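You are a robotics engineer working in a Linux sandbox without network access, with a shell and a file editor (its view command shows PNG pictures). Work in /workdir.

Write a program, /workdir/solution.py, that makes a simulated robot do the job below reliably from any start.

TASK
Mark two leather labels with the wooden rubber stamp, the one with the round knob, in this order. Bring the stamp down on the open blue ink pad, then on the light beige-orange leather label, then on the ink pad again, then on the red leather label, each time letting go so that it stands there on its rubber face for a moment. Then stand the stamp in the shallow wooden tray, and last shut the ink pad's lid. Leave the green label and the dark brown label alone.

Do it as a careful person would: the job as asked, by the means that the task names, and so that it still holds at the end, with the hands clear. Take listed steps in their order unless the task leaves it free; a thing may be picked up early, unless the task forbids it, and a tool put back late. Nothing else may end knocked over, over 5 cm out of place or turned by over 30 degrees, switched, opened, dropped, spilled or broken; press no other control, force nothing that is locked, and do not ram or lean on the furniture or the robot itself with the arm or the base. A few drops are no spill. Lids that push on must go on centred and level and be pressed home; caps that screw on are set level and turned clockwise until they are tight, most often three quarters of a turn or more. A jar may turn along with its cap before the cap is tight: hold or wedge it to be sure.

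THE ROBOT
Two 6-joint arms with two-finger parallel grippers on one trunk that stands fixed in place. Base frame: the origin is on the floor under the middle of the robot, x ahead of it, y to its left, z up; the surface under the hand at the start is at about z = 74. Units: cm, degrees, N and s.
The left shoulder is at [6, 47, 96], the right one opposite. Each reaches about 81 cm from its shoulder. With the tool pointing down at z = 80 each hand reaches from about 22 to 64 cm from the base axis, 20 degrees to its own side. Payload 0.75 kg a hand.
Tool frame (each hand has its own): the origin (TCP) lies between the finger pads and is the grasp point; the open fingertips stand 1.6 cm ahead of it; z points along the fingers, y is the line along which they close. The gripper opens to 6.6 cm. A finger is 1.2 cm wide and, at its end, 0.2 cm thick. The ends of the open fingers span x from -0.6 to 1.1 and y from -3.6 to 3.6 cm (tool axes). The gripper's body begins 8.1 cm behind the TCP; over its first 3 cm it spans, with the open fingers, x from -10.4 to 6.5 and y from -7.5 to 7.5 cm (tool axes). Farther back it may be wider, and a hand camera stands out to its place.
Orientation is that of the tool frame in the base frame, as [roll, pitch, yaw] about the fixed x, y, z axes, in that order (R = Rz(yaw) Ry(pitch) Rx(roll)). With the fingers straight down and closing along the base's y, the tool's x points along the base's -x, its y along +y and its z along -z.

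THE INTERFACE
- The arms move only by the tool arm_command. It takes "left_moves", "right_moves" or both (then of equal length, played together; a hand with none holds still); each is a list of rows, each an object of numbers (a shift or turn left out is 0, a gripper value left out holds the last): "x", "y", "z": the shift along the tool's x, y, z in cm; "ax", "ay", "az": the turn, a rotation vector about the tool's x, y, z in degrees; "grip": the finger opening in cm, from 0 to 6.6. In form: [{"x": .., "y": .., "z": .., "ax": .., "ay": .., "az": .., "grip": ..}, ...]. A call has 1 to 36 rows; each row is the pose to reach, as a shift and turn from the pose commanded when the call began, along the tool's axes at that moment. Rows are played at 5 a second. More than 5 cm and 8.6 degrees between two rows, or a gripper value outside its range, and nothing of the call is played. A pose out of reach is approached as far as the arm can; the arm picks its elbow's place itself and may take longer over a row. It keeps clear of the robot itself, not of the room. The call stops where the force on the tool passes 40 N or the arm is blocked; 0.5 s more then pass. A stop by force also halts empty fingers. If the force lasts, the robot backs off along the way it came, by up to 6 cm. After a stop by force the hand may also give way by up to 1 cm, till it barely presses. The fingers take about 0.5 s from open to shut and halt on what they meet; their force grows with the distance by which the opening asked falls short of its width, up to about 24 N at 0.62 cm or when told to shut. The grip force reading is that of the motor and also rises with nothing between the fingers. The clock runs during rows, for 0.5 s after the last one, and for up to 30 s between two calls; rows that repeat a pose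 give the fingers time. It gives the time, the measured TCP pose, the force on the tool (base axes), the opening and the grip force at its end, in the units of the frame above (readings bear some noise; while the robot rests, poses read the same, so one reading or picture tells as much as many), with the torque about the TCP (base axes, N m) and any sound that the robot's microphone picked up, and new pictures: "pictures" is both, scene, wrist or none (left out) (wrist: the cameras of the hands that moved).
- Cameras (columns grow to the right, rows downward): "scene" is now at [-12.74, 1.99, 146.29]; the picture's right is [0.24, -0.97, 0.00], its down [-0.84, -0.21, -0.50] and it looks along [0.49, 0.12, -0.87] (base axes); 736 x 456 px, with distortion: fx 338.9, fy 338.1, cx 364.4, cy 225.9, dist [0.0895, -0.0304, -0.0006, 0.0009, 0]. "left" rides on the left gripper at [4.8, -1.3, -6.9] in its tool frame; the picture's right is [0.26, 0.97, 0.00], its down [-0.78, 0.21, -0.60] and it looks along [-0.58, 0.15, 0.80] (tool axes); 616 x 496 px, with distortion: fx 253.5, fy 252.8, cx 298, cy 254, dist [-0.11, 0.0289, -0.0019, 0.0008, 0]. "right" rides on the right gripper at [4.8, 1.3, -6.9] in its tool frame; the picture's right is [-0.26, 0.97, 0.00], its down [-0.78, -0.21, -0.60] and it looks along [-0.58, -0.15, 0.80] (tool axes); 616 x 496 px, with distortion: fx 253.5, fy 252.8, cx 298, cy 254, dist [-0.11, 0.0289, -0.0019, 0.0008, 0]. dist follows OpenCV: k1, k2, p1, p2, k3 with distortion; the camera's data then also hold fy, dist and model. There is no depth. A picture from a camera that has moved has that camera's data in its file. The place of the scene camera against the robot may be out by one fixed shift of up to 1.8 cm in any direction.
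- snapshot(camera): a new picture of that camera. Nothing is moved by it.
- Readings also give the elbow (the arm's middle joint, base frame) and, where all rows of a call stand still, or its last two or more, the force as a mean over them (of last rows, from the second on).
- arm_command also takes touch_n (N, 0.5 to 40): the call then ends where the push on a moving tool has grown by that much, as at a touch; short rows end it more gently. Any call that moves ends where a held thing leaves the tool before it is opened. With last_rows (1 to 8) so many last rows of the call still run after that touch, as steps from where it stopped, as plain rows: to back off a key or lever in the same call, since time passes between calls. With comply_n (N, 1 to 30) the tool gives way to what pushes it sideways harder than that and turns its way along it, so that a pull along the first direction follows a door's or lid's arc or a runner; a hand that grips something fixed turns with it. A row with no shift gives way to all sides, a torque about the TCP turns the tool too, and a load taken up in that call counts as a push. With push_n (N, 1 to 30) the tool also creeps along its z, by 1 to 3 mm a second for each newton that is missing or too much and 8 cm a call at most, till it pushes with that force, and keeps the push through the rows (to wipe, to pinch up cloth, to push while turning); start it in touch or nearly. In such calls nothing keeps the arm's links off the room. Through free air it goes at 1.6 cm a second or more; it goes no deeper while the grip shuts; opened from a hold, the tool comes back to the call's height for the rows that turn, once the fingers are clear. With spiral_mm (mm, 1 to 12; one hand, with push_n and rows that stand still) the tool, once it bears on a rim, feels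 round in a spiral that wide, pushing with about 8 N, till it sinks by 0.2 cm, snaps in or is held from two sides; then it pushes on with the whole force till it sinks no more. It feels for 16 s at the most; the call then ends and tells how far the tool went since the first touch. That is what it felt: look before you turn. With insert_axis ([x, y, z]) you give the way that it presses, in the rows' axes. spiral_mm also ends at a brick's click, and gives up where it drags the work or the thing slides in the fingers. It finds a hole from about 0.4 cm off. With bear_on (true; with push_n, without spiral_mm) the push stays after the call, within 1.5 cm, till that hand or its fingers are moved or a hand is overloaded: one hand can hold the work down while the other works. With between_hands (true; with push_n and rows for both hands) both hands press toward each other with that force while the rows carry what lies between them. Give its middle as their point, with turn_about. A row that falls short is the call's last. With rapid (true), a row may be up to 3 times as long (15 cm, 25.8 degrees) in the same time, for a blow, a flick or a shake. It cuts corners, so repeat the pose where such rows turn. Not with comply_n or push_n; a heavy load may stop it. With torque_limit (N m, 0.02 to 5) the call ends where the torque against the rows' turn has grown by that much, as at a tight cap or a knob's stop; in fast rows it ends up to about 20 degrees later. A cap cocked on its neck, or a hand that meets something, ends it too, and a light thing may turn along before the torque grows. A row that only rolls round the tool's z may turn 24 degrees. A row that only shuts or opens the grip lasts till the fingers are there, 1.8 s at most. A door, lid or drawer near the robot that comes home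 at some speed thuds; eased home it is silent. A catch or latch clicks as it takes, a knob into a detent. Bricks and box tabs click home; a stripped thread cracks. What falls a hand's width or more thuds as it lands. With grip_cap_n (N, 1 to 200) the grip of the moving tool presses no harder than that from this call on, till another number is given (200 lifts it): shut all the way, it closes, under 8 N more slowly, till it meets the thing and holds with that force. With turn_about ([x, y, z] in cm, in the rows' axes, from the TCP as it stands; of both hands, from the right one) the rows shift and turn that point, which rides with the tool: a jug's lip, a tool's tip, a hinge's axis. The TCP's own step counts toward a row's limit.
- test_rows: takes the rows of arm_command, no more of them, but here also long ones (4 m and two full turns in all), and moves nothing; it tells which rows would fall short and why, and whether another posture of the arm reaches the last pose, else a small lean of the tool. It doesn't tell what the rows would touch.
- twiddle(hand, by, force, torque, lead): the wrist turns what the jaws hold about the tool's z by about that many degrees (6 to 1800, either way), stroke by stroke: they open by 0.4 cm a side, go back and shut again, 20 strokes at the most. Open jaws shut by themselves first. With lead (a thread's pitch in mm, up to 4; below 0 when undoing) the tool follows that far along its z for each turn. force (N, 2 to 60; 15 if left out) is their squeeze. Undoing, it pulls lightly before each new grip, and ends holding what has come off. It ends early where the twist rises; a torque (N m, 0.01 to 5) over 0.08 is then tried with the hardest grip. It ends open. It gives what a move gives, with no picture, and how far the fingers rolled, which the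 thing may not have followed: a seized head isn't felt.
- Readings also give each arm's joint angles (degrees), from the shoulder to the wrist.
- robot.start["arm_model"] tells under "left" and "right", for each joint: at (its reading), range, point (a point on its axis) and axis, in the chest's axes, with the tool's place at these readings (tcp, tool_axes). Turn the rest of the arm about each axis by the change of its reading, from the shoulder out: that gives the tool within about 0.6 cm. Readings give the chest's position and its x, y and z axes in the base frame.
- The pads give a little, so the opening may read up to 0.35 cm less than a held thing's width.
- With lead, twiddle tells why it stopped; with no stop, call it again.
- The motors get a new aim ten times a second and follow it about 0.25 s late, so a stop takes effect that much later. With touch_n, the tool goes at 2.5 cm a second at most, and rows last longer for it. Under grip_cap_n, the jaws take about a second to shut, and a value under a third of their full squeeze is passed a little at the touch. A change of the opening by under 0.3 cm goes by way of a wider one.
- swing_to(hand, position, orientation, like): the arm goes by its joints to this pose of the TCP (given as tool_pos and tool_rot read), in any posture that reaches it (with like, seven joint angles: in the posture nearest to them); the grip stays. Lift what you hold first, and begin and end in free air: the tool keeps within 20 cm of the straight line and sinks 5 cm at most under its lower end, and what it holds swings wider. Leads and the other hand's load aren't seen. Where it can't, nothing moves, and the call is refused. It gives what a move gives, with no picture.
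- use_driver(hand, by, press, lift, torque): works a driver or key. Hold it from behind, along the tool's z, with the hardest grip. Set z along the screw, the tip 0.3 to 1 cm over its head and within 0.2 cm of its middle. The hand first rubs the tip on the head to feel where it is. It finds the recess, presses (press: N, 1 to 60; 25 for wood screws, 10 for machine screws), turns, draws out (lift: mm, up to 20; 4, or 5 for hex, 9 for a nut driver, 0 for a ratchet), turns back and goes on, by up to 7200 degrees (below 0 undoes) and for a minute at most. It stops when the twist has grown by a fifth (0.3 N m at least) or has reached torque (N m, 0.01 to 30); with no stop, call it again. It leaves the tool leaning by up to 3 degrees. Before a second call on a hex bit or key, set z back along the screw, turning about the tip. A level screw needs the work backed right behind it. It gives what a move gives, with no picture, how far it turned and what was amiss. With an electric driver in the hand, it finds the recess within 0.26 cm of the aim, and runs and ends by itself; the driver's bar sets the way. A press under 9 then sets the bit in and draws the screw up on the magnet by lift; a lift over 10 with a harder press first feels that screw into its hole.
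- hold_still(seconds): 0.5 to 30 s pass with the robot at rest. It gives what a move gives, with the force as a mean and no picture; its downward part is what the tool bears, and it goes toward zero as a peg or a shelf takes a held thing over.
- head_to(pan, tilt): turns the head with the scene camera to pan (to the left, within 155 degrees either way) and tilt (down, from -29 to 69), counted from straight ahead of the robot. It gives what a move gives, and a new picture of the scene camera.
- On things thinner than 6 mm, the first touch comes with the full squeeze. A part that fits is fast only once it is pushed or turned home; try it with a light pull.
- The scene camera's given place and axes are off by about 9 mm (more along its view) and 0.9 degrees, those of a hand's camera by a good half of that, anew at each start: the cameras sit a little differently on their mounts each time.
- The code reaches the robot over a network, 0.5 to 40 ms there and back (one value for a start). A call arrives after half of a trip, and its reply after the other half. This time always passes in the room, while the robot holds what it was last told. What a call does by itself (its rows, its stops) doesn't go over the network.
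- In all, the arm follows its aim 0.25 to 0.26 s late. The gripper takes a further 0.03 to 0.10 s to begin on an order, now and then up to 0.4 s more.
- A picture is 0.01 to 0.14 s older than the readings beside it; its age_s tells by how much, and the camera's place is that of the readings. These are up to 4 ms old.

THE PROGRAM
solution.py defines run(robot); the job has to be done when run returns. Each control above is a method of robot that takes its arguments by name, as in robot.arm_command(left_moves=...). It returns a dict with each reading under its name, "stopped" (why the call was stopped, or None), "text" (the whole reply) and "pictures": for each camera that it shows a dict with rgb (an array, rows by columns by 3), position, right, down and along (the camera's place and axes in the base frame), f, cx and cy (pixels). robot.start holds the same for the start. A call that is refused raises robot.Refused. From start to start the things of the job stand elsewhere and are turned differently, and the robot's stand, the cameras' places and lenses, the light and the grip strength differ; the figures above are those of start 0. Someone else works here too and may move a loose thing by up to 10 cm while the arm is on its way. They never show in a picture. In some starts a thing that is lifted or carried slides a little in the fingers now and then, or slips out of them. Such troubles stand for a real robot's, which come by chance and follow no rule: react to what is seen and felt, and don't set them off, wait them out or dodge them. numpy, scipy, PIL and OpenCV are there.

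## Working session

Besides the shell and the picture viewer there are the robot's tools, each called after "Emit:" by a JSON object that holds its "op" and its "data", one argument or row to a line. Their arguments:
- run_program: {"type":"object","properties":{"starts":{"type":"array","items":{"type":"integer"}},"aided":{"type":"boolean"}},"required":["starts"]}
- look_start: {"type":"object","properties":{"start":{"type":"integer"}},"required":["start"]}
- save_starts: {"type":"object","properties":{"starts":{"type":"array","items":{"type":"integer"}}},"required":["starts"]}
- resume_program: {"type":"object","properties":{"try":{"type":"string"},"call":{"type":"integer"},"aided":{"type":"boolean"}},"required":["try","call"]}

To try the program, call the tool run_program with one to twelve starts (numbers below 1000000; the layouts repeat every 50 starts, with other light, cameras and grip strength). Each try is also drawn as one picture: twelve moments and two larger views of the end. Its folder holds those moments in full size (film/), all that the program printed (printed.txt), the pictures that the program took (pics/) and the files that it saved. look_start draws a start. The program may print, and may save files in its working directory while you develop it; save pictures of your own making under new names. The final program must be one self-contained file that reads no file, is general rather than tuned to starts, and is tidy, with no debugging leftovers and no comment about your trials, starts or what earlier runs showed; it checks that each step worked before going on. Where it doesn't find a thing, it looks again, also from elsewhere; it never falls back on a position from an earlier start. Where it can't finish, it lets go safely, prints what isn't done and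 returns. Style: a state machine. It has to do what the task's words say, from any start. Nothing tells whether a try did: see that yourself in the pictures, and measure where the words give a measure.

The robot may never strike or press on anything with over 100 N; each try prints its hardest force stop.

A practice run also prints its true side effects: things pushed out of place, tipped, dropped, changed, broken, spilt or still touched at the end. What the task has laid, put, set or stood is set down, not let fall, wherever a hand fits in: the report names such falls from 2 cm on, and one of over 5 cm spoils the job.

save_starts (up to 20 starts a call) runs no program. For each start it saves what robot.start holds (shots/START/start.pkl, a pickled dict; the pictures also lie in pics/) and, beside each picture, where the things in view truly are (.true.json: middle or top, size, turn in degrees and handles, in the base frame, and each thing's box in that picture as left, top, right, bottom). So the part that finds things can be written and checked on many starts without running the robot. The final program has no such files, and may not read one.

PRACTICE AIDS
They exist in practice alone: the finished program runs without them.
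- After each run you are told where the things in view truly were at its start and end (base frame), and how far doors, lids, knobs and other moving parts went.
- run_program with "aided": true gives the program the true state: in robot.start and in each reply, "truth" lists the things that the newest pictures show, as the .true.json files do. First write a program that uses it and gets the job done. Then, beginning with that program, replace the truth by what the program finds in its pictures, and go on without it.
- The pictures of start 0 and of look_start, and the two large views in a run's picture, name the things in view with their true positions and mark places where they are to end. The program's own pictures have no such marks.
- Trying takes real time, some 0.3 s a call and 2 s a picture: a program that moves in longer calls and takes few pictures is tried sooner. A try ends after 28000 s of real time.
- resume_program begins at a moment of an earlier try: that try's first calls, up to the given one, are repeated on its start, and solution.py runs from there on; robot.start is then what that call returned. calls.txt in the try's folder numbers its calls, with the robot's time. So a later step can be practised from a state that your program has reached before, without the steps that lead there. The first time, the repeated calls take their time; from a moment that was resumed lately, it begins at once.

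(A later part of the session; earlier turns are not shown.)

```bash
cd /workdir && wc -l src/* && cat src/00* src/10* src/20* src/30*
```

```text
   37 src/00_head.py
   97 src/10_geometry.py
  123 src/20_shapes.py
  151 src/30_view.py
   86 src/40_match.py
  195 src/50_arm.py
  259 src/60_world.py
  266 src/70_plan.py
  398 src/80_job.py
 1612 total
"""Stamp two leather labels, stand the stamp in its tray and shut the ink pad.

The job is a state machine (class Job, at the end). It finds things by fitting
their outlines to the camera pictures, keeps their places in a filter that also
learns how far the cameras and hands lie from their readings, and looks again
before and after every step.

Lengths are in cm, angles in degrees, and poses are 4 x 4 matrices.
"""

import itertools
from collections import namedtuple
from contextlib import suppress
from copy import copy
from enum import Enum, auto
from functools import lru_cache

import cv2
import numpy as np
from numpy.linalg import inv, norm
from scipy.optimize import least_squares
from scipy.spatial import ConvexHull
from scipy.spatial.transform import Rotation

TABLE_Z = 74.0
OPEN = 6.6
SIDES = ("left", "right")


class Setback(Exception):
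    """A step did not work out."""


class FellShort(Setback):
    """An arm did not get to a pose that it was given."""


# ---------------------------------------------------------------------------
# Geometry
# ---------------------------------------------------------------------------

AHEAD, LEFTWARD, UP = np.eye(3)


def from_rotvec(vector):
    vector = np.array(vector, float)
    rotation = Rotation.from_rotvec(vector.reshape(-1, 3), degrees=True)
    return rotation.as_matrix().reshape(*vector.shape, 3)


def to_rotvec(matrix):
    return Rotation.from_matrix(matrix[..., :3, :3]).as_rotvec(degrees=True)


def rot_x(angle):
    return from_rotvec(np.multiply.outer(angle, AHEAD))


def rot_y(angle):
    return from_rotvec(np.multiply.outer(angle, LEFTWARD))


def rot_z(angle):
    return from_rotvec(np.multiply.outer(angle, UP))


def make_pose(position=(0, 0, 0), rotation=np.eye(3)):
    pose = np.zeros(np.broadcast_shapes(np.shape(position)[:-1], rotation.shape[:-2]) + (4, 4))
    pose[..., :3, :3], pose[..., :3, 3], pose[..., 3, 3] = rotation, position, 1
    return pose


def origin(pose):
    return pose[..., :3, 3]


def apply(pose, points):
    return np.asarray(points) @ pose[:3, :3].T + origin(pose)


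def shifted(pose, shift):
    return make_pose(shift) @ pose


def nudged(pose, change):
    """The pose after a shift and a turn about its origin: six numbers, in base axes."""
    return make_pose(origin(pose) + change[..., :3], from_rotvec(change[..., 3:]) @ pose[..., :3, :3])


def difference(pose, other):
    """The change that nudges the other pose into this one."""
    return np.concatenate([origin(pose) - origin(other), to_rotvec(pose @ inv(other))], axis=-1)


def distance(pose, other):
    return norm(origin(pose) - origin(other), axis=-1)


def angle_between(pose, other):
    return norm(difference(pose, other)[..., 3:], axis=-1)


def wrap(angle, period=360.0):
    return (angle + period / 2) % period - period / 2


def bearing(vector):
    return np.degrees(np.arctan2(vector[..., 1], vector[..., 0]))


def lean(vector):
    """The angle between a vector and the vertical."""
    return np.degrees(np.arctan2(np.hypot(vector[..., 0], vector[..., 1]), vector[..., 2]))


def ramp(value, low, high):
    return np.clip((value - low) / (high - low), 0, 1)


def grid(*axes):
    """Every combination of the values given for each axis, one to a row."""
    return np.stack(np.meshgrid(*axes, indexing="ij"), axis=-1).reshape(-1, len(axes)).astype(float)


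def around(reach, step):
    """Evenly spaced values from -reach to reach, zero among them."""
    return np.linspace(-reach, reach, 2 * int(np.ceil(reach / step)) + 1)


def tool_rotation(heading, tilt):
    """Fingers down, tipped by tilt toward heading, with the camera behind them."""
    return rot_z(heading) @ rot_y(180 - tilt)


# ---------------------------------------------------------------------------
# Shapes. A thing's origin is the middle of its foot, and its x is its long way.
# ---------------------------------------------------------------------------

class Shape:
    """A colour and a form made of convex parts, each given by its corner points.

    The function `telling` picks the points whose outline can be trusted to show that colour.
    The outline of a hollow thing is that of its `envelope`.
    """

    def __init__(self, colour, *parts, telling=lambda points: np.ones(len(points), bool), envelope=None):
        hulls = [ConvexHull(part) for part in parts]
        self.colour, self.telling = colour, telling
        self.parts = [hull.points[hull.vertices] for hull in hulls]
        self.planes = [np.unique(hull.equations.round(4), axis=0) for hull in hulls]
        self.outlined = self.parts if envelope is None else [envelope]
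        corners = np.vstack(self.outlined)
        self.middle = (corners.min(axis=0) + corners.max(axis=0)) / 2
        self.grain = max(0.4, 0.11 * norm(corners - self.middle, axis=1).max())
        self.flat = self.middle[2] < 1.5

    def hides(self, pose, eye, points, margin=0.1):
        """Which points the shape hides from an eye."""
        eye, points = apply(inv(pose), eye), apply(inv(pose), points)
        hidden = np.zeros(len(points), bool)
        for planes in self.planes:
            rate = (points - eye) @ planes[:, :3].T + 1e-9
            crossing = (margin - planes[:, :3] @ eye - planes[:, 3]) / rate
            enters = np.where(rate < 0, crossing, 0.0).max(axis=1)
            leaves = np.where(rate > 0, crossing, 0.995).min(axis=1)
            hidden |= (0 < enters) & (enters < leaves)
        return hidden


def slab(length, width, radius, *levels):
    """A box with rounded corners; each level is (height, inset of the outline)."""
    angles = np.radians(np.add.outer([0, 90, 180, 270], [0, 30, 60, 90]).ravel())
    quadrants = np.repeat([[1, 1], [-1, 1], [-1, -1], [1, -1]], 4, axis=0)
    centres = quadrants * [length / 2 - radius, width / 2 - radius]
    spokes = np.c_[np.cos(angles), np.sin(angles)]
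    return np.vstack([np.c_[centres + spokes * (radius - inset), np.full(16, height)]
                      for height, inset in levels])


def lathe(*levels):
    """A turned part; each level is (height, radius)."""
    angles = np.radians(np.arange(0, 360, 15))
    return np.vstack([np.c_[radius * np.cos(angles), radius * np.sin(angles), np.full(24, height)]
                      for height, radius in levels])


def stamp_shape(fallen):
    """Block, neck and knob. One long side of the block wears a white sticker; a fallen stamp shows its rubber."""
    def telling(points):
        height = points[:, 2]
        by_sticker = (0.5 < height) & (height < 1.8) if fallen else height < 1.2
        return (np.abs(points[:, 0]) > 2.5) | ~by_sticker

    return Shape("wood or rubber" if fallen else "wood",
                 slab(6.2, 3.02, 0.3, (0.0 if fallen else 0.52, 0.16), (0.61, 0), (1.49, 0), (1.78, 0.29)),
                 lathe((1.78, 0.88), (3.54, 0.69)),
                 lathe((3.54, 0.69), (4.8, 1.17), (5.7, 1.55), (6.3, 1.58), (6.9, 1.46), (7.4, 0.93), (7.82, 0.05)),
                 telling=telling)


def tray_shape():
    """A floor and four rims."""
    side, end = grid([-7.4, 7.4], [4.25, 5.0], [0, 1.4]), grid([6.75, 7.5], [-4.9, 4.9], [0, 1.4])
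    return Shape("wood", grid([-7, 7], [-4.5, 4.5], [-0.1, 0]), side, end, side * [1, -1, 1], end * [-1, 1, 1],
                 envelope=slab(15.05, 10.05, 0.85, (0, 0.2), (1.25, 0), (1.4, 0.16)))


@lru_cache
def pad_shape(lid_angle):
    """The ink pad's case, its lid and the lid's tab."""
    hinge = make_pose(HINGE, rot_x(-lid_angle))
    return Shape("blue", slab(11.0, 7.2, 0.6, (0, 0), (0.95, 0)),
                 apply(hinge, slab(10.92, 7.0, 0.47, (0, 0), (0.49, 0)) - [0, 3.85, 0]),
                 apply(hinge, grid([-1.37, 1.37], [-7.0, -LID_LENGTH], [0.32, 0.5])))


def finger_pair(opening, *sections):
    """Two fingers; each section is (z, span in x, span in y from the gripping face)."""
    finger = np.vstack([grid(x, y, [z]) for z, x, y in sections]) + [0, opening / 2, 0]
    return finger, finger * [1, -1, 1]


@lru_cache
def hand_shape(opening):
    """Fingers, their rail, the camera, its bracket and the wrist, in tool axes."""
    fingers = finger_pair(opening, (1.5, [-0.2, 0.9], [-0.1, 0.2]), (-4.0, [-2.2, 2.0], [0, 2.4]),
                          (-8.0, [-2.8, 2.8], [0, 2.9]))
    return Shape("black", *fingers, grid([-2.8, 2.8], [-7.6, 7.6], [-8.1, -14.0]),
                 np.vstack([grid([2.8, 4.5], [-3.5, 3.5], [-6.0]), grid([2.8, 6.6], [-3.5, 3.5], [-8.5, -12])]),
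                 grid([-11.5, 0], [-3.0, 3.0], [-10.0, -18.5]), grid([-3.2, 3.2], [-3.2, 3.2], [-14.0, -24.0]))


HINGE = np.array([0.0, 3.7, 1.2])
LID_LENGTH = 8.34
LID_OPEN = 115
KNOB = np.array([0.0, 0.0, 6.1])
LABEL = slab(4.8, 2.6, 0.5, (0, 0), (0.27, 0))
STAMP, FALLEN_STAMP = stamp_shape(fallen=False), stamp_shape(fallen=True)
STAMP_LYING = np.array([make_pose([0, 3.9, 1.57], rot_x(90)), make_pose([-3.8, 0, 3.4], rot_y(107))])
STAMP_FOOT = Shape("wood", grid([-3.1, 3.1], [-1.6, 1.6], [0, 1.8]))
SHAPES = {
    "pad": pad_shape(LID_OPEN),
    "tray": tray_shape(),
    "stamp": STAMP,
    "red label": Shape("red", LABEL),
    "green label": Shape("green", LABEL),
    "brown label": Shape("brown", LABEL),
    "beige label": Shape("wood", LABEL),
    "row counter": Shape("pink", slab(8.4, 6.4, 1.4, (0.1, 0.1), (0.3, 0), (1.5, 0), (1.9, 0.3))),
}
FINGERTIPS = Shape("black", *finger_pair(OPEN, (1.47, [-0.12, 0.84], [-0.1, 0.06]),
                                         (-1.6, [-1.18, 1.47], [0.18, 1.33])),
                   telling=lambda points: points[:, 2] > -1.5)
ROBOT_BASE = Shape("black", grid([-20, 17.5], [-70, 70], [TABLE_Z, 83.6]))
CLUTTER = Shape("white", grid([0, 100], [-100, 100], [0, TABLE_Z + 1.0]))


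# ---------------------------------------------------------------------------
# Pictures
# ---------------------------------------------------------------------------

HUES = {  # middle hue, spread of the hue, least saturation
    "wood": (31.0, 7.5, 0.28), "brown": (18.0, 5.0, 0.28), "red": (3.0, 8.0, 0.38),
    "green": (110.0, 40.0, 0.13), "pink": (-6.0, 10.0, 0.14),
}


def sample(image, pixels, outside=0.0):
    """The image's values at pixels (rows x columns x 2), interpolated."""
    return cv2.remap(image, pixels.astype(np.float32), None, cv2.INTER_LINEAR,
                     borderMode=cv2.BORDER_CONSTANT, borderValue=outside)


def camera_pose(picture):
    axes = np.array([picture["right"], picture["down"], picture["along"]]).T
    return make_pose(picture["position"], Rotation.from_matrix(axes).as_matrix())


class View:
    """One picture: its lens, its pose, and where it shows which colour."""

    def __init__(self, picture):
        self.pose = camera_pose(picture)
        self.focal = np.array([picture["f"], picture.get("fy", picture["f"])])
        self.centre = np.array([picture["cx"], picture["cy"]])
        self.distortion = picture.get("dist", np.zeros(5))
        rgb = np.asarray(picture["rgb"], np.float32)
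        self.size = np.array(rgb.shape[1::-1])
        self.image = rgb / self._table_white(rgb)
        self.shading = np.log(cv2.GaussianBlur(self.image.mean(axis=2), (0, 0), 0.7) + 0.05)
        self.colours = self._colour_maps()

    def _table_white(self, rgb):
        pixels = self.project(grid(range(22, 64), range(-40, 50), [TABLE_Z]))
        pixels = pixels[self.shows(pixels)]
        values = sample(rgb, pixels[None])[0] if len(pixels) > 200 else rgb[::4, ::4].reshape(-1, 3)
        level = values.min(axis=1)
        bright = values[level >= 0.75 * np.percentile(level, 95)]
        unclipped = bright[bright.max(axis=1) < 252]
        cast = np.median(unclipped if len(unclipped) > 20 else bright, axis=0) + 1
        return (cast / cast.mean() * (np.median(bright) + 1)).astype(np.float32)

    def _colour_maps(self):
        smooth = cv2.GaussianBlur(self.image, (0, 0), 0.7)
        hue, saturation, value = cv2.split(cv2.cvtColor(smooth, cv2.COLOR_RGB2HSV))
        chroma = saturation * value
        maps = {name: (ramp(np.abs(wrap(hue - middle)), 1.2 * spread, 0.8 * spread)
                       * ramp(saturation, least - 0.04, least + 0.04) * ramp(chroma, 0.035, 0.065))
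                for name, (middle, spread, least) in HUES.items()}
        bluish = ramp((smooth[..., 2] - smooth[..., 0]) / (value + 0.05), 0.09, 0.15)
        maps["blue"] = bluish * ramp(hue, 188, 196)
        maps["black"] = ramp(value, 0.44, 0.36) * ramp(chroma, 0.065, 0.035) * (1 - bluish)
        maps["white"] = ramp(value, 0.5, 0.6) * ramp(saturation, 0.12, 0.08)
        maps["dark"] = np.maximum(maps["black"], ramp(value, 0.3, 0.24))
        maps["wood or rubber"] = np.minimum(sum(maps[name] for name in ("wood", "brown", "red", "blue")), 1)
        return maps

    def rays(self, points):
        """Where points lie in the picture of an ideal lens of unit focal length."""
        local = (points - origin(self.pose)) @ self.pose[:3, :3]
        return local[..., :2] / np.maximum(local[..., 2:], 0.05)

    def project(self, points):
        k1, k2, p1, p2 = self.distortion[:4]
        rays = self.rays(points)
        x, y = rays[..., 0], rays[..., 1]
        r2 = np.minimum(x * x + y * y, 3.5)
        gain = 1 + k1 * r2 + k2 * r2 * r2 + np.clip(2 * (p1 * y + p2 * x), -0.1, 0.1)
        return np.stack([x * gain + p2 * r2, y * gain + p1 * r2], -1) * self.focal + self.centre

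    def shows(self, pixels, margin=4):
        return np.all((pixels >= margin) & (pixels < self.size - margin), axis=-1)

    def colour_at(self, colour, points):
        return sample(self.colours[colour], self.project(points)[None])[0]

    def scale(self, point):
        """Pixels per cm at a point."""
        return self.focal[0] / max((point - origin(self.pose)) @ self.pose[:3, 2], 3.0)

    def outline(self, shape, pose, count):
        """About count points along a shape's silhouette, their pixels and their outward normals."""
        hulls = []
        for part in shape.outlined:
            rays = self.rays(apply(pose, part))
            order = cv2.convexHull(rays.astype(np.float32), returnPoints=False)[:, 0]
            sides = np.roll(rays[order], -1, axis=0) - rays[order]
            lengths = norm(sides, axis=1) + 1e-9
            hulls.append((part[order], rays[order], sides[:, ::-1] * [1, -1] / lengths[:, None], lengths))
        spacing = sum(hull[3].sum() for hull in hulls) / count
        points, tangents = [], []
        for hull in hulls:
            corners, _, outward, lengths = hull
            marks = np.interp(np.arange(spacing / 2, lengths.sum() - 1e-9, spacing),
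                              np.r_[0, np.cumsum(lengths)], np.arange(len(lengths) + 1))
            side = marks.astype(int)
            along = corners[(side + 1) % len(corners)] - corners[side]
            spots = corners[side] + along * (marks - side)[:, None]
            rays = self.rays(apply(pose, spots)) + np.multiply.outer([0, 4 / self.focal[0]], outward[side])
            free = shape.telling(spots)
            for other in hulls:
                if other is not hull:
                    beyond = rays @ other[2].T - np.sum(other[1] * other[2], axis=1)
                    free &= np.all(beyond.max(axis=2) > 0.25 * spacing, axis=0)
            points.append(spots[free])
            tangents.append(along[free])
        points, tangents = np.vstack(points), np.vstack(tangents)
        pixels = self.project(apply(pose, points))
        step = self.project(apply(pose, points + 0.01 * tangents)) - pixels
        return points, pixels, step[:, ::-1] * [1, -1] / (norm(step, axis=1, keepdims=True) + 1e-12)

    def in_sight(self, points, others):
        """Which points lie in the picture and behind none of the other (shape, pose) pairs."""
        clear = self.shows(self.project(points))
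        for shape, pose in others:
            clear &= ~shape.hides(pose, origin(self.pose), points)
        return clear

    def camouflaged(self, shape, points, others):
        """Which of a shape's points are seen against another thing of the same colour."""
        eye, alike = origin(self.pose), np.zeros(len(points), bool)
        for other, pose in others:
            if other.colour == shape.colour or shape is FALLEN_STAMP:
                alike |= other.hides(pose, eye, eye + 10 * (points - eye), margin=0.7)
        return alike

    def edges(self, colour, pixels, normals, reach, camouflaged):
        """For each outline point, how far out the colour's edge lies, and whether there is one."""
        steps = np.arange(-reach - 5, reach + 3.1, 0.5)
        lines = pixels[:, None] + normals[:, None] * steps[:, None]
        shade = sample(self.image, lines)
        own = sample(self.colours[colour], lines)
        blocked = np.maximum(own * ~camouflaged[:, None], sample(self.colours["black"], lines, outside=1.0))
        middle = np.arange(10, len(steps) - 6)
        slope = np.zeros(own.shape)
        slope[:, 1:-1] = norm(shade[:, 2:] - shade[:, :-2], axis=2)
        slope = cv2.GaussianBlur(slope, (5, 1), 1.0)
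        inner = np.max([own[:, middle - k] for k in (3, 6, 10)], axis=0)
        outer = 1 - np.mean([blocked[:, middle + k] for k in (4, 6)], axis=0)
        peak = (slope[:, middle] >= slope[:, middle - 1]) & (slope[:, middle] > slope[:, middle + 1])
        quality = slope[:, middle] * peak * (inner > 0.5) * (outer > 0.5)
        best = np.argmax(quality * (1 - 0.5 * (steps[middle] / reach) ** 2), axis=1)
        rows = np.arange(len(pixels))
        before, top, after = (slope[rows, middle[best] + k] for k in (-1, 0, 1))
        fine = np.clip(0.25 * (after - before) / (2 * top - before - after + 1e-9), -0.5, 0.5)
        return steps[middle[best]] + fine, quality[rows, best] > 0.005 + 0.03 * norm(shade[rows, middle[best]], axis=1)
```

```bash
cd /workdir && cat src/40* src/50*
```

```text
# ---------------------------------------------------------------------------
# Fitting shapes to a picture
# ---------------------------------------------------------------------------

# Of the outline, the share `visible` is in sight, and of that the share `support` lies on an edge.
Match = namedtuple("Match", "pose covariance visible support")
NO_MATCH = Match(None, None, 0.0, 0.0)

SHAPE_NOISE = np.diag(np.repeat([0.06, 0.6], 3) ** 2)
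TILE = 6.0
TILES = grid(np.arange(19, 68, TILE), np.arange(-45, 46, TILE), [TABLE_Z])


def sweep(view, shape, pose, shifts):
    """Of a pose's shifted copies, the one whose outline best encloses the colour, and its score."""
    points, _, normals = view.outline(shape, pose, 40 + 10 * len(shape.outlined))
    pixels = view.project(apply(pose, points) + shifts[:, None])
    step = normals * max(1.5, 0.8 * shape.grain * view.scale(origin(pose)))
    colour = view.colours[shape.colour]
    sameness = sample(colour, pixels + step, 1.0)
    if not shape.flat:
        contrast = np.ptp([sample(view.shading, pixels + k * step) for k in (-0.7, 0, 0.7)], axis=0)
        sameness *= 1 - 0.8 * ramp(contrast, 0.08, 0.25) * view.shows(pixels)
    scores = np.mean(sample(colour, pixels - step) * (1 - sameness), axis=1)
    return scores.max(), shifted(pose, shifts[scores.argmax()])


def fit(view, shape, start, freedom, others=(), slack=2.0):
    """Pull a shape's outline onto the picture's edges; freedom is how far its pose may give."""
    pose, change, stiffness = start, np.zeros(6), np.diag(np.power(freedom, -2.0))
    scale = view.scale(apply(start, shape.middle))
    stages = np.array([2.0, 1.4, 1.0, 0.6, 0.3, 0.2, 0.15])
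    for reach in np.maximum(stages[stages <= slack] * shape.grain * scale, 2.5):
        points, pixels, normals = view.outline(shape, pose, 100 + 30 * len(shape.outlined))
        spots = apply(pose, points)
        camouflaged = view.camouflaged(shape, spots, others)
        offsets, found = view.edges(shape.colour, pixels, normals, reach, camouflaged & ~shape.flat)
        visible = view.in_sight(spots, others) & (found | ~(camouflaged & shape.flat))
        visible &= found | (sample(view.colours["dark"], (pixels + 3 * normals)[None])[0] < 0.5)
        found &= visible
        if found.sum() < 15:
            return Match(start, None, visible.mean(), 0.0)
        points, normals, edge = points[found], normals[found], (pixels + normals * offsets[:, None])[found]
        noise = reach / 3
        for _ in range(3):
            spots = apply(pose, points)
            pixels = view.project(spots)
            misses = np.sum((edge - pixels) * normals, axis=1)
            gains = np.sum((view.project(spots + 1e-3 * np.eye(3)[:, None]) - pixels) * normals, axis=2).T / 1e-3
            jacobian = np.c_[gains, np.radians(np.cross(spots - origin(pose), gains))]
            weighted = jacobian.T / (noise ** 2 + misses ** 2) / 9  # neighbouring points err alike
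            information = weighted @ jacobian + stiffness
            change = change + np.linalg.solve(information, weighted @ misses - stiffness @ change)
            pose = nudged(start, change)
    support = np.sum(np.abs(misses) < 0.6 + 0.06 * scale) / visible.sum()
    depth = np.pad(0.012 * (origin(pose) - origin(view.pose)), (0, 3))
    return Match(pose, inv(information) + np.outer(depth, depth) + SHAPE_NOISE, visible.mean(), support)


def merit(match):
    return match.support * match.visible ** 0.3


def is_plain(match):
    return match.visible > 0.6 and merit(match) > 0.78


def turned(stance, period):
    """A way of resting on the table, turned to every side."""
    return make_pose(rotation=rot_z(np.arange(-period / 2, period / 2, 15))) @ stance


def seek(view, shape, tiles, stances, freedom, others):
    """The best match on some tiles of the table, for a thing that rests in one of the stances."""
    shifts = grid(around(TILE / 2, shape.grain), around(TILE / 2, shape.grain), [0])
    height = apply(stances[0], shape.middle)[2]
    candidates = []
    for tile in tiles:
        if view.colour_at(shape.colour, tile + 1.5 * shifts + height * UP).mean() > 0.03:
            swept = [sweep(view, shape, shifted(stance, tile), shifts) for stance in stances]
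            candidates += sorted(swept, key=lambda pair: -pair[0])[:2]
    candidates.sort(key=lambda pair: -pair[0])
    matches = [fit(view, shape, pose, freedom, others) for score, pose in candidates[:10] if score > 0.25]
    return max(matches, key=merit, default=NO_MATCH)


# ---------------------------------------------------------------------------
# The arms
# ---------------------------------------------------------------------------

class Link:
    """The robot's controls and its newest readings."""

    def __init__(self, robot):
        self.robot, self.readings = robot, robot.start

    def call(self, control, **arguments):
        try:
            reply = getattr(self.robot, control)(**arguments)
        except self.robot.Refused as refusal:
            raise Setback(f"{control} was refused: {refusal}") from refusal
        self.readings = {**self.readings, **reply}
        return reply


def overreach(joints):
    """By how much postures lie beyond the range in which the arm works well."""
    _, rise, bend, roll, pitch, spin = np.moveaxis(joints, -1, 0)
    return np.max([rise - 72, 22 - bend, bend - 155, np.abs(roll) - 78, np.abs(roll) - 2.5 * np.abs(pitch),
                   12 - np.abs(pitch), np.abs(pitch - 10) - 105, np.abs(spin) - 160], axis=0)


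def strain(joints, slack=0.0):
    """A cost that grows as postures get awkward, and is infinite for those out of range."""
    _, _, bend, roll, pitch, spin = np.moveaxis(joints, -1, 0)
    cost = (2 * ramp(bend, 55, 15) ** 2 + 1.5 * ramp(np.abs(pitch), 35, 5) ** 2
            + (roll / 60) ** 2 + (spin / 110) ** 2)
    excess = overreach(joints)
    return np.where(excess > slack, np.inf, cost + np.maximum(excess, 0))


class Arm:
    """One arm. Its joint angles are the true ones, as far as the cameras have shown their offsets."""

    FRICTION = np.array([0.18, 1.05, 0.48, 0.08, 0.3, 0.15])
    SAG = np.array([0.0, 0.4, 0.0, 0.0, 0.2, 0.0])
    LIMITS = np.array([[-170, -60, 14, -80, -98, -168], [170, 95, 170, 80, 120, 168]])
    ROWS_A_CALL = 22

    def __init__(self, link, side):
        self.link, self.side = link, side
        self.outward = 1 if side == "left" else -1
        model = link.readings["arm_model"][side]
        points = np.add(model["point"], link.readings["chest position"])
        self.shoulder = points[1]
        self.lengths = [norm(points[3] - points[1]), norm(points[5] - points[3]),
                        norm(np.subtract(model["tcp"], model["point"][5]))]
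        sense = np.sign(model["axis"][0][2])
        self.senses = np.array([sense, 1, 1, sense, 1, sense])
        self.zeros = (lean(points[3] - points[1]) - model["at"][1]) * np.array([0, 1, -1, 0, 0, 0])
        self.lag_rising, self.lag_falling = self.SAG - self.FRICTION, self.SAG + self.FRICTION
        self.offsets = np.zeros(6)
        self.commanded = self.reading

    @property
    def reading(self):
        rotation = Rotation.from_euler("xyz", self.link.readings[self.side + "_tool_rot"], degrees=True)
        return make_pose(self.link.readings[self.side + "_tool_pos"], rotation.as_matrix())

    @property
    def joints(self):
        """The joint angles, made finer by the reading of the tool's position."""
        joints = np.delete(self.link.readings[self.side + "_joint angles"], 2) * self.senses + self.zeros
        gains = self._jacobian(joints)[:3]
        miss = origin(self.reading) - origin(self.forward(joints))
        return joints + gains.T @ np.linalg.solve(gains @ gains.T + 0.01 * np.eye(3), miss) + self.offsets

    @property
    def pose(self):
        return self.forward(self.joints)

    @property
    def opening(self):
        return self.link.readings[self.side + "_gripper_width"]

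    @property
    def shape(self):
        return hand_shape(round(self.opening, 1))

    def forward(self, joints):
        swivel, rise, bend, roll, pitch, spin = np.moveaxis(joints, -1, 0)
        upper = rot_z(swivel) @ rot_y(rise)
        fore = upper @ rot_y(bend)
        tool = fore @ rot_z(roll) @ rot_y(pitch) @ rot_z(spin)
        reach = sum(link[..., 2] * length for link, length in zip((upper, fore, tool), self.lengths))
        return make_pose(self.shoulder + reach, tool)

    def _jacobian(self, joints):
        return difference(self.forward(joints + 0.01 * np.eye(6)), self.forward(joints)).T / 0.01

    def solve(self, poses):
        """Joint angles for tool poses; where one is too far, those of the stretched arm."""
        upper, fore, hand = self.lengths
        wrist = origin(poses) - hand * poses[..., :3, 2] - self.shoulder
        span = np.clip(norm(wrist, axis=-1), 5, upper + fore - 0.01)
        bend = np.degrees(np.arccos((span ** 2 - upper ** 2 - fore ** 2) / (2 * upper * fore)))
        rise = lean(wrist) - np.degrees(np.arccos((span ** 2 + upper ** 2 - fore ** 2) / (2 * upper * span)))
        rest = rot_y(-rise - bend) @ rot_z(-bearing(wrist)) @ poses[..., :3, :3]
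        roll = wrap(bearing(rest[..., 2]), 180)
        rest = rot_z(-roll) @ rest
        pitch = bearing(rest[..., [2, 0], 2])
        spin = bearing((rot_y(-pitch) @ rest)[..., 0])
        return np.stack([bearing(wrist), rise, bend, roll, pitch, spin], axis=-1)

    def solve_near(self, pose, joints):
        """Joint angles for a pose, found from nearby ones; at a joint's limit, the tool's turn gives way."""
        weights = 1 / np.array([0.05, 0.05, 0.05, 1, 1, 1, 100, 100, 100, 12, 100, 100])
        return least_squares(lambda angles: weights * np.r_[difference(self.forward(angles), pose), angles - joints],
                             np.clip(joints, *self.LIMITS),
                             lambda angles: weights[:, None] * np.r_[self._jacobian(angles), np.eye(6)],
                             bounds=self.LIMITS, xtol=1e-5, ftol=1e-5).x

    def between(self, first, last, stride):
        """Postures on the straight way between two, for rows of at most stride."""
        travel = distance(self.forward(first), self.forward(last)) / stride
        rows = int(np.ceil(max(1, travel, np.abs(last - first).max() / (2 + 2 * stride))))
        return list(np.linspace(first, last, rows + 1)[1:])

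    def _play(self, poses, **grip):
        steps = []
        for before, pose in zip([self.commanded, *poses], poses):
            change = difference(pose, before)
            count = int(max(norm(change[:3]) / 4.6, norm(change[3:]) / 7.5)) + 1
            steps += [nudged(before, change * (k + 1) / count) for k in range(count)]
        for first in range(0, len(steps), self.ROWS_A_CALL):
            batch = np.array(steps[first:first + self.ROWS_A_CALL])
            rows = [dict(zip(("x", "y", "z", "ax", "ay", "az"), row), **grip)
                    for row in difference(inv(self.commanded) @ batch, np.eye(4)).tolist()]
            reply = self.link.call("arm_command", **{self.side + "_moves": rows})
            self.commanded = self.reading
            if reply["stopped"]:
                raise Setback(f"the {self.side} arm was stopped: {reply['stopped']}")
            if "out of reach" in reply["text"]:
                raise FellShort(f"the {self.side} arm fell short")
            self.commanded = batch[-1]

    def _aim(self, joints, ways):
        """The pose to command so that joints which move these ways come to rest at the angles."""
        lag = (self.lag_rising * (1 + ways) + self.lag_falling * (1 - ways)) / 2
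        return self.forward(joints - self.offsets - lag)

    def follow(self, path, in_touch=False):
        """Go through postures, leading the joints by their lag, which is learnt in free air."""
        ways = np.clip(np.diff([self.joints, *path], axis=0) / 0.05, -1, 1)
        self._play(self._aim(np.array(path), ways))
        if not in_touch:
            miss = np.clip(self.joints - path[-1], -0.6, 0.6) * (np.abs(ways[-1]) == 1)
            self.lag_rising = self.lag_rising + miss * (0.5 + 0.25 * ways[-1])
            self.lag_falling = self.lag_falling + miss * (0.5 - 0.25 * ways[-1])

    def glide(self, pose, stride=1.0, in_touch=False):
        """Go a short way."""
        joints = self.joints
        self.follow(self.between(joints, self.solve_near(pose, joints), stride), in_touch)

    def trace(self, poses):
        """Go through poses that lie close together, pushing something along."""
        path = [self.joints]
        for pose in poses:
            path.append(self.solve_near(pose, path[-1]))
        self.follow(path[1:], in_touch=True)

    def settle(self, pose):
        """Go a short way, and make up for what is missing."""
        for _ in range(3):
            self.glide(pose)
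            if distance(self.pose, pose) < 0.2:
                break

    def relax(self):
        """Stop pushing, and stay put."""
        self._play([self._aim(self.joints, 0)])

    def grip(self, opening):
        self.relax()
        self._play([self.commanded] * 3, grip=opening)

    def lower(self, pose, most=1.5):
        """Go down to a pose and on, till something bears the hand and it presses lightly."""
        spoke = origin(pose) - self.shoulder
        downward = np.r_[spoke[:2] * spoke[2] / (spoke[:2] @ spoke[:2]), -1]  # the arc along which the shoulder gives
        self.glide(shifted(pose, 0.25 * UP), stride=0.4, in_touch=True)
        heights = [origin(self.pose)[2]]
        while len(heights) < 4 or heights[-3] - heights[-1] > 0.2:
            if heights[-1] < origin(pose)[2] - most:
                raise Setback("nothing bore the stamp where it should have")
            self._play([shifted(self.commanded, 0.3 * downward)])
            heights.append(origin(self.pose)[2])
        self.relax()
```

```bash
cd /workdir && cat src/60*
```

```text
# ---------------------------------------------------------------------------
# Where things are
# ---------------------------------------------------------------------------

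CAMERAS = ("scene", *SIDES)
LANDMARKS = tuple(name for name in SHAPES if name != "stamp")
BYSTANDERS = ("green label", "brown label", "row counter")


def slopes(function, values):
    return (np.array([function(values + step) for step in 1e-3 * np.eye(len(values))]) - function(values)).T / 1e-3


class Filter:
    """A Kalman filter over named blocks of numbers."""

    GATE = 30.0

    def __init__(self, sizes):
        ends = np.cumsum(list(sizes.values()))
        self.index = {name: np.arange(end - size, end) for (name, size), end in zip(sizes.items(), ends)}
        self.state, self.covariance = np.zeros(ends[-1]), np.eye(ends[-1])

    def value(self, name):
        return self.state[self.index[name]]

    def spread(self, name, function):
        """How uncertain a function of the named values is."""
        index = self.index[name]
        gains = slopes(function, self.state[index])
        return np.sqrt(np.diag(gains @ self.covariance[np.ix_(index, index)] @ gains.T))

    def reset(self, name, value, spread):
        index = self.index[name]
        self.state[index] = value
        self.covariance[index] = self.covariance[:, index] = 0
        self.loosen(name, spread)

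    def loosen(self, name, spread):
        self.covariance[self.index[name], self.index[name]] += np.square(spread)

    def update(self, names, miss, noise):
        """Take in a measurement, given as its miss for the named values, unless it is too surprising."""
        index = np.concatenate([self.index[name] for name in names])
        state = self.state
        for _ in range(3):
            slope = -slopes(miss, state[index])
            surprise = miss(state[index]) + slope @ (state - self.state)[index]
            expected = slope @ self.covariance[np.ix_(index, index)] @ slope.T + noise
            gain = self.covariance[:, index] @ slope.T @ inv(expected)
            state = self.state + gain @ surprise
        if surprise @ inv(expected) @ surprise > self.GATE:
            return False
        self.state, self.covariance = state, self.covariance - gain @ expected @ gain.T
        return True


class World:
    """The things' poses and the cameras' errors, kept up to date from pictures.

    A camera's errors are the shift and turn of its mount and, on a hand, the offsets of the arm's joints.
    """

    SCENE_ERRORS = np.array([1.3, 1.3, 1.3, 1.0, 1.0, 1.0])
    HAND_ERRORS = np.array([0.45, 0.45, 0.45, 0.5, 0.5, 0.5, 0.9, 0.7, 0.9, 2.8, 2.0, 2.2])

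    def __init__(self, link, arms):
        self.link, self.arms = link, arms
        self.filter = Filter({"scene": 6, **dict.fromkeys(SIDES, 12), **dict.fromkeys(LANDMARKS, 3)})
        for camera in CAMERAS:
            self.filter.reset(camera, 0, self.HAND_ERRORS if camera in SIDES else self.SCENE_ERRORS)
        self.known = set()
        self.lid_angle = LID_OPEN
        self.holder = None
        self.stamp = None  # its pose: in the holder's tool axes if there is a holder, else in base axes
        self.views, self.placings = {}, {}

    @property
    def stamp_fallen(self):
        return not self.holder and "stamp" in self.known and lean(self.stamp[:3, 2]) > 30

    def shape(self, name):
        if name == "stamp" and self.stamp_fallen:
            return FALLEN_STAMP
        return pad_shape(self.lid_angle) if name == "pad" else SHAPES[name]

    def pose(self, name):
        if name == "stamp":
            return self.holder.pose @ self.stamp if self.holder else self.stamp
        return self._on_table(self.filter.value(name))

    def things(self, *but):
        return [(self.shape(name), self.pose(name)) for name in SHAPES if name in self.known and name not in but]

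    def hand_stamp_to(self, holder):
        pose = self.pose("stamp")
        self.holder, self.stamp = holder, inv(holder.pose) @ pose if holder else pose

    def look(self, camera, wanted=()):
        """Take a picture, follow the known things in it, seek lost and wanted ones, and name those seen."""
        self._take_picture(camera)
        seen = set()
        for name in LANDMARKS:  # the plain sightings go first, as they steady the camera
            if name in self.known and is_plain(match := self._track(camera, name, self.shape(name))):
                self._accept(camera, name, match)
                seen.add(name)
        rest = (self.known - {"stamp"}).union(wanted) - seen
        return seen | {name for name in SHAPES if name in rest and self._spot(camera, name, name in wanted)}

    def measure_lid(self, camera):
        """Find the lid's angle in a new picture, and tell whether that worked."""
        self.look(camera)
        merits = {angle: merit(self._track(camera, "pad", pad_shape(angle)))
                  for angle in (0, 7, 15, *range(25, LID_OPEN + 1, 10))}
        best = max(merits, key=lambda angle: merits[angle] + 0.04 * (angle == self.lid_angle))
        if merits[best] > 0.75:
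            self.lid_angle = best
        return merits[best] > 0.75

    @staticmethod
    def _on_table(place):
        return make_pose([place[0], place[1], TABLE_Z], rot_z(place[2]))

    def _ground(self, point):
        """The place under a point on which the stamp would rest."""
        for name, half_size in (("pad", [5.5, 3.6]), ("tray", [7.0, 4.5])):
            if name in self.known and np.all(np.abs(apply(inv(self.pose(name)), point)[:2]) < half_size):
                return np.r_[point[:2], TABLE_Z + STATIONS[name].seat[2]]
        return np.r_[point[:2], TABLE_Z + 0.15]

    def _take_picture(self, camera):
        """Keep a new view, and how its true pose depends on the camera's errors."""
        view = View(self.link.call("snapshot", camera=camera)["pictures"][camera])
        arm, given = self.arms.get(camera), view.pose
        if arm:
            joints = arm.joints - arm.offsets
            view.mount = inv(arm.forward(joints)) @ given
            self.placings[camera] = lambda errors: arm.forward(joints + errors[6:]) @ nudged(view.mount, errors[:6])
        else:
            self.placings[camera] = lambda errors: nudged(given, errors)
        view.pose = self.placings[camera](self.filter.value(camera))
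        before, self.views[camera] = self.views.get(camera), view
        if arm and before:
            travel = min(3 + distance(view.pose, before.pose) + 0.3 * angle_between(view.pose, before.pose), 40)
            self.filter.loosen(camera, travel * np.repeat([0, 0, 0.003, 0.008], 3))
        elif arm:
            self._sight_fingertips(camera)

    def _sight_fingertips(self, camera):
        """The open fingers show how far a hand's camera sits from its given place."""
        view = self.views[camera]
        shifts = grid(around(1.0, 0.1), around(1.0, 0.1), [0]) @ view.pose[:3, :3].T
        _, start = sweep(view, FINGERTIPS, view.pose @ inv(view.mount), shifts)
        match = fit(view, FINGERTIPS, start, np.repeat([0.8, 0.2], 3))
        if match.visible > 0.6 and match.support > 0.7:
            def miss(errors):
                return origin(match.pose - view.pose @ inv(nudged(view.mount, errors[:6])))

            self.filter.update([camera], miss, match.covariance[:3, :3])

    def _unsteadiness(self, camera):
        """How uncertain the shift and turn of a camera's newest view are."""
        placing, pose = self.placings[camera], self.views[camera].pose
        return self.filter.spread(camera, lambda errors: difference(placing(errors), pose))

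    def _freedom(self, camera, height, tilt, turn):
        """How far a fit may give, where the thing itself is that unsure."""
        return np.hypot(1.5 * self._unsteadiness(camera), [2.0, 2.0, height, tilt, tilt, turn])

    def _spot(self, camera, name, wanted):
        """Tell whether a thing is seen; one that is wanted, or plainly gone from its place, is sought."""
        old = NO_MATCH
        if name in self.known:
            old = self._track(camera, name, self.shape(name))
            if old.visible > 0.3 and old.support > 0.65 and self._accept(camera, name, old):
                return True
        if not wanted and (old.visible < 0.7 or name in BYSTANDERS):
            return False
        new = self._seek(camera, name)
        if name == "stamp" and self.holder:
            convincing = new.visible > 0.3 and new.support > 0.75
        else:
            convincing = is_plain(new) and merit(new) > min(merit(old) + 0.25, 0.88)
        return convincing and self._accept(camera, name, new)

    def _track(self, camera, name, shape):
        """Match a thing close to where it is believed to be."""
        view, pose, others = self.views[camera], self.pose(name), self.things(name)
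        points = view.outline(shape, pose, 60)[0]
        if not len(points) or view.in_sight(apply(pose, points), others).mean() < 0.3:
            return NO_MATCH
        firm, loose = self._freedom(camera, 0.3, 0.7, 8.0), self._freedom(camera, 1.0, 6.0, 8.0)
        across = around(min(1.0 + 0.025 * norm(firm[3:5]) * distance(pose, view.pose), 9.0), 0.7 * shape.grain)
        shifts = grid(across, across, [0]) @ view.pose[:3, :3].T

        def attempts(start, freedom):
            swept = sweep(view, shape, start, shifts)[1]
            return [fit(view, shape, first, freedom, others, slack)
                    for first, slack in ((start, 0.6), (start, 2.0), (swept, 1.4))]

        if name != "stamp":
            return max(attempts(pose, firm), key=merit)
        if self.holder or self.stamp_fallen:
            return max(attempts(pose, loose), key=merit)
        upright = max(attempts(make_pose(self._ground(origin(pose)), rot_z(bearing(pose[:, 0]))), firm), key=merit)
        if upright.support > 0.8 or camera == "scene":
            return upright
        return max(upright, *attempts(pose, loose), key=merit)

    def _seek(self, camera, name):
        """Match a thing anywhere it may have got to."""
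        view, shape, others = self.views[camera], self.shape(name), self.things(name)
        firm, loose = self._freedom(camera, 0.3, 0.7, 15), self._freedom(camera, 1.0, 8.0, 15)
        tiles, stance = TILES, np.eye(4)
        if name in self.known:
            tiles = TILES[norm((TILES - origin(self.pose(name)))[:, :2], axis=1) < 16]
            stance = make_pose(rotation=rot_z(bearing(self.pose(name)[:, 0])))
        if name != "stamp":
            return seek(view, shape, tiles, turned(stance, 360 if name == "pad" else 180), firm, others)
        if self.holder:
            tool = self.holder.pose
            shifts = grid(around(2.0, 0.3), [0], around(2.0, 0.3)) @ tool[:3, :3].T
            swings = tool @ make_pose(rotation=rot_y(around(60, 10))) @ self.stamp
            swept = sorted((sweep(view, shape, pose, shifts) for pose in swings), key=lambda pair: -pair[0])
            return max((fit(view, shape, pose, loose, others) for _, pose in swept[:4]), key=merit)
        tiles = [self._ground(tile) for tile in tiles]
        upright = seek(view, STAMP, tiles, turned(stance, 180), firm, others)
        if merit(upright) > 0.9:
            return upright
        freedom = firm if camera == "scene" else loose
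        lying = max((seek(view, FALLEN_STAMP, tiles, turned(stance, 360), freedom, others)
                     for stance in STAMP_LYING), key=merit)
        return lying if merit(lying) > merit(upright) + 0.1 else upright

    def _accept(self, camera, name, match):
        """Take in a sighting, and tell whether it was believed; only a plain one may be a surprise."""
        view, placing = self.views[camera], self.placings[camera]
        if name == "stamp":
            if camera == "scene" and not is_plain(match):
                return False
            self.stamp = inv(self.holder.pose) @ match.pose if self.holder else match.pose
        else:
            def miss(values):
                return difference(match.pose, view.pose @ inv(placing(values[3:])) @ self._on_table(values[:3]))

            sighting = (name, camera), miss, match.covariance
            if not is_plain(match):
                if norm(self._unsteadiness(camera)[3:]) > 2.5 or not self.filter.update(*sighting):
                    return False
            elif name not in self.known or not self.filter.update(*sighting):
                self.filter.reset(name, [*origin(match.pose)[:2], bearing(match.pose[:, 0])], [5, 5, 20])
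                self.filter.update(*sighting)
            view.pose = placing(self.filter.value(camera))
            for arm in self.arms.values():
                arm.offsets = self.filter.value(arm.side)[6:]
        self.known.add(name)
        return True
```

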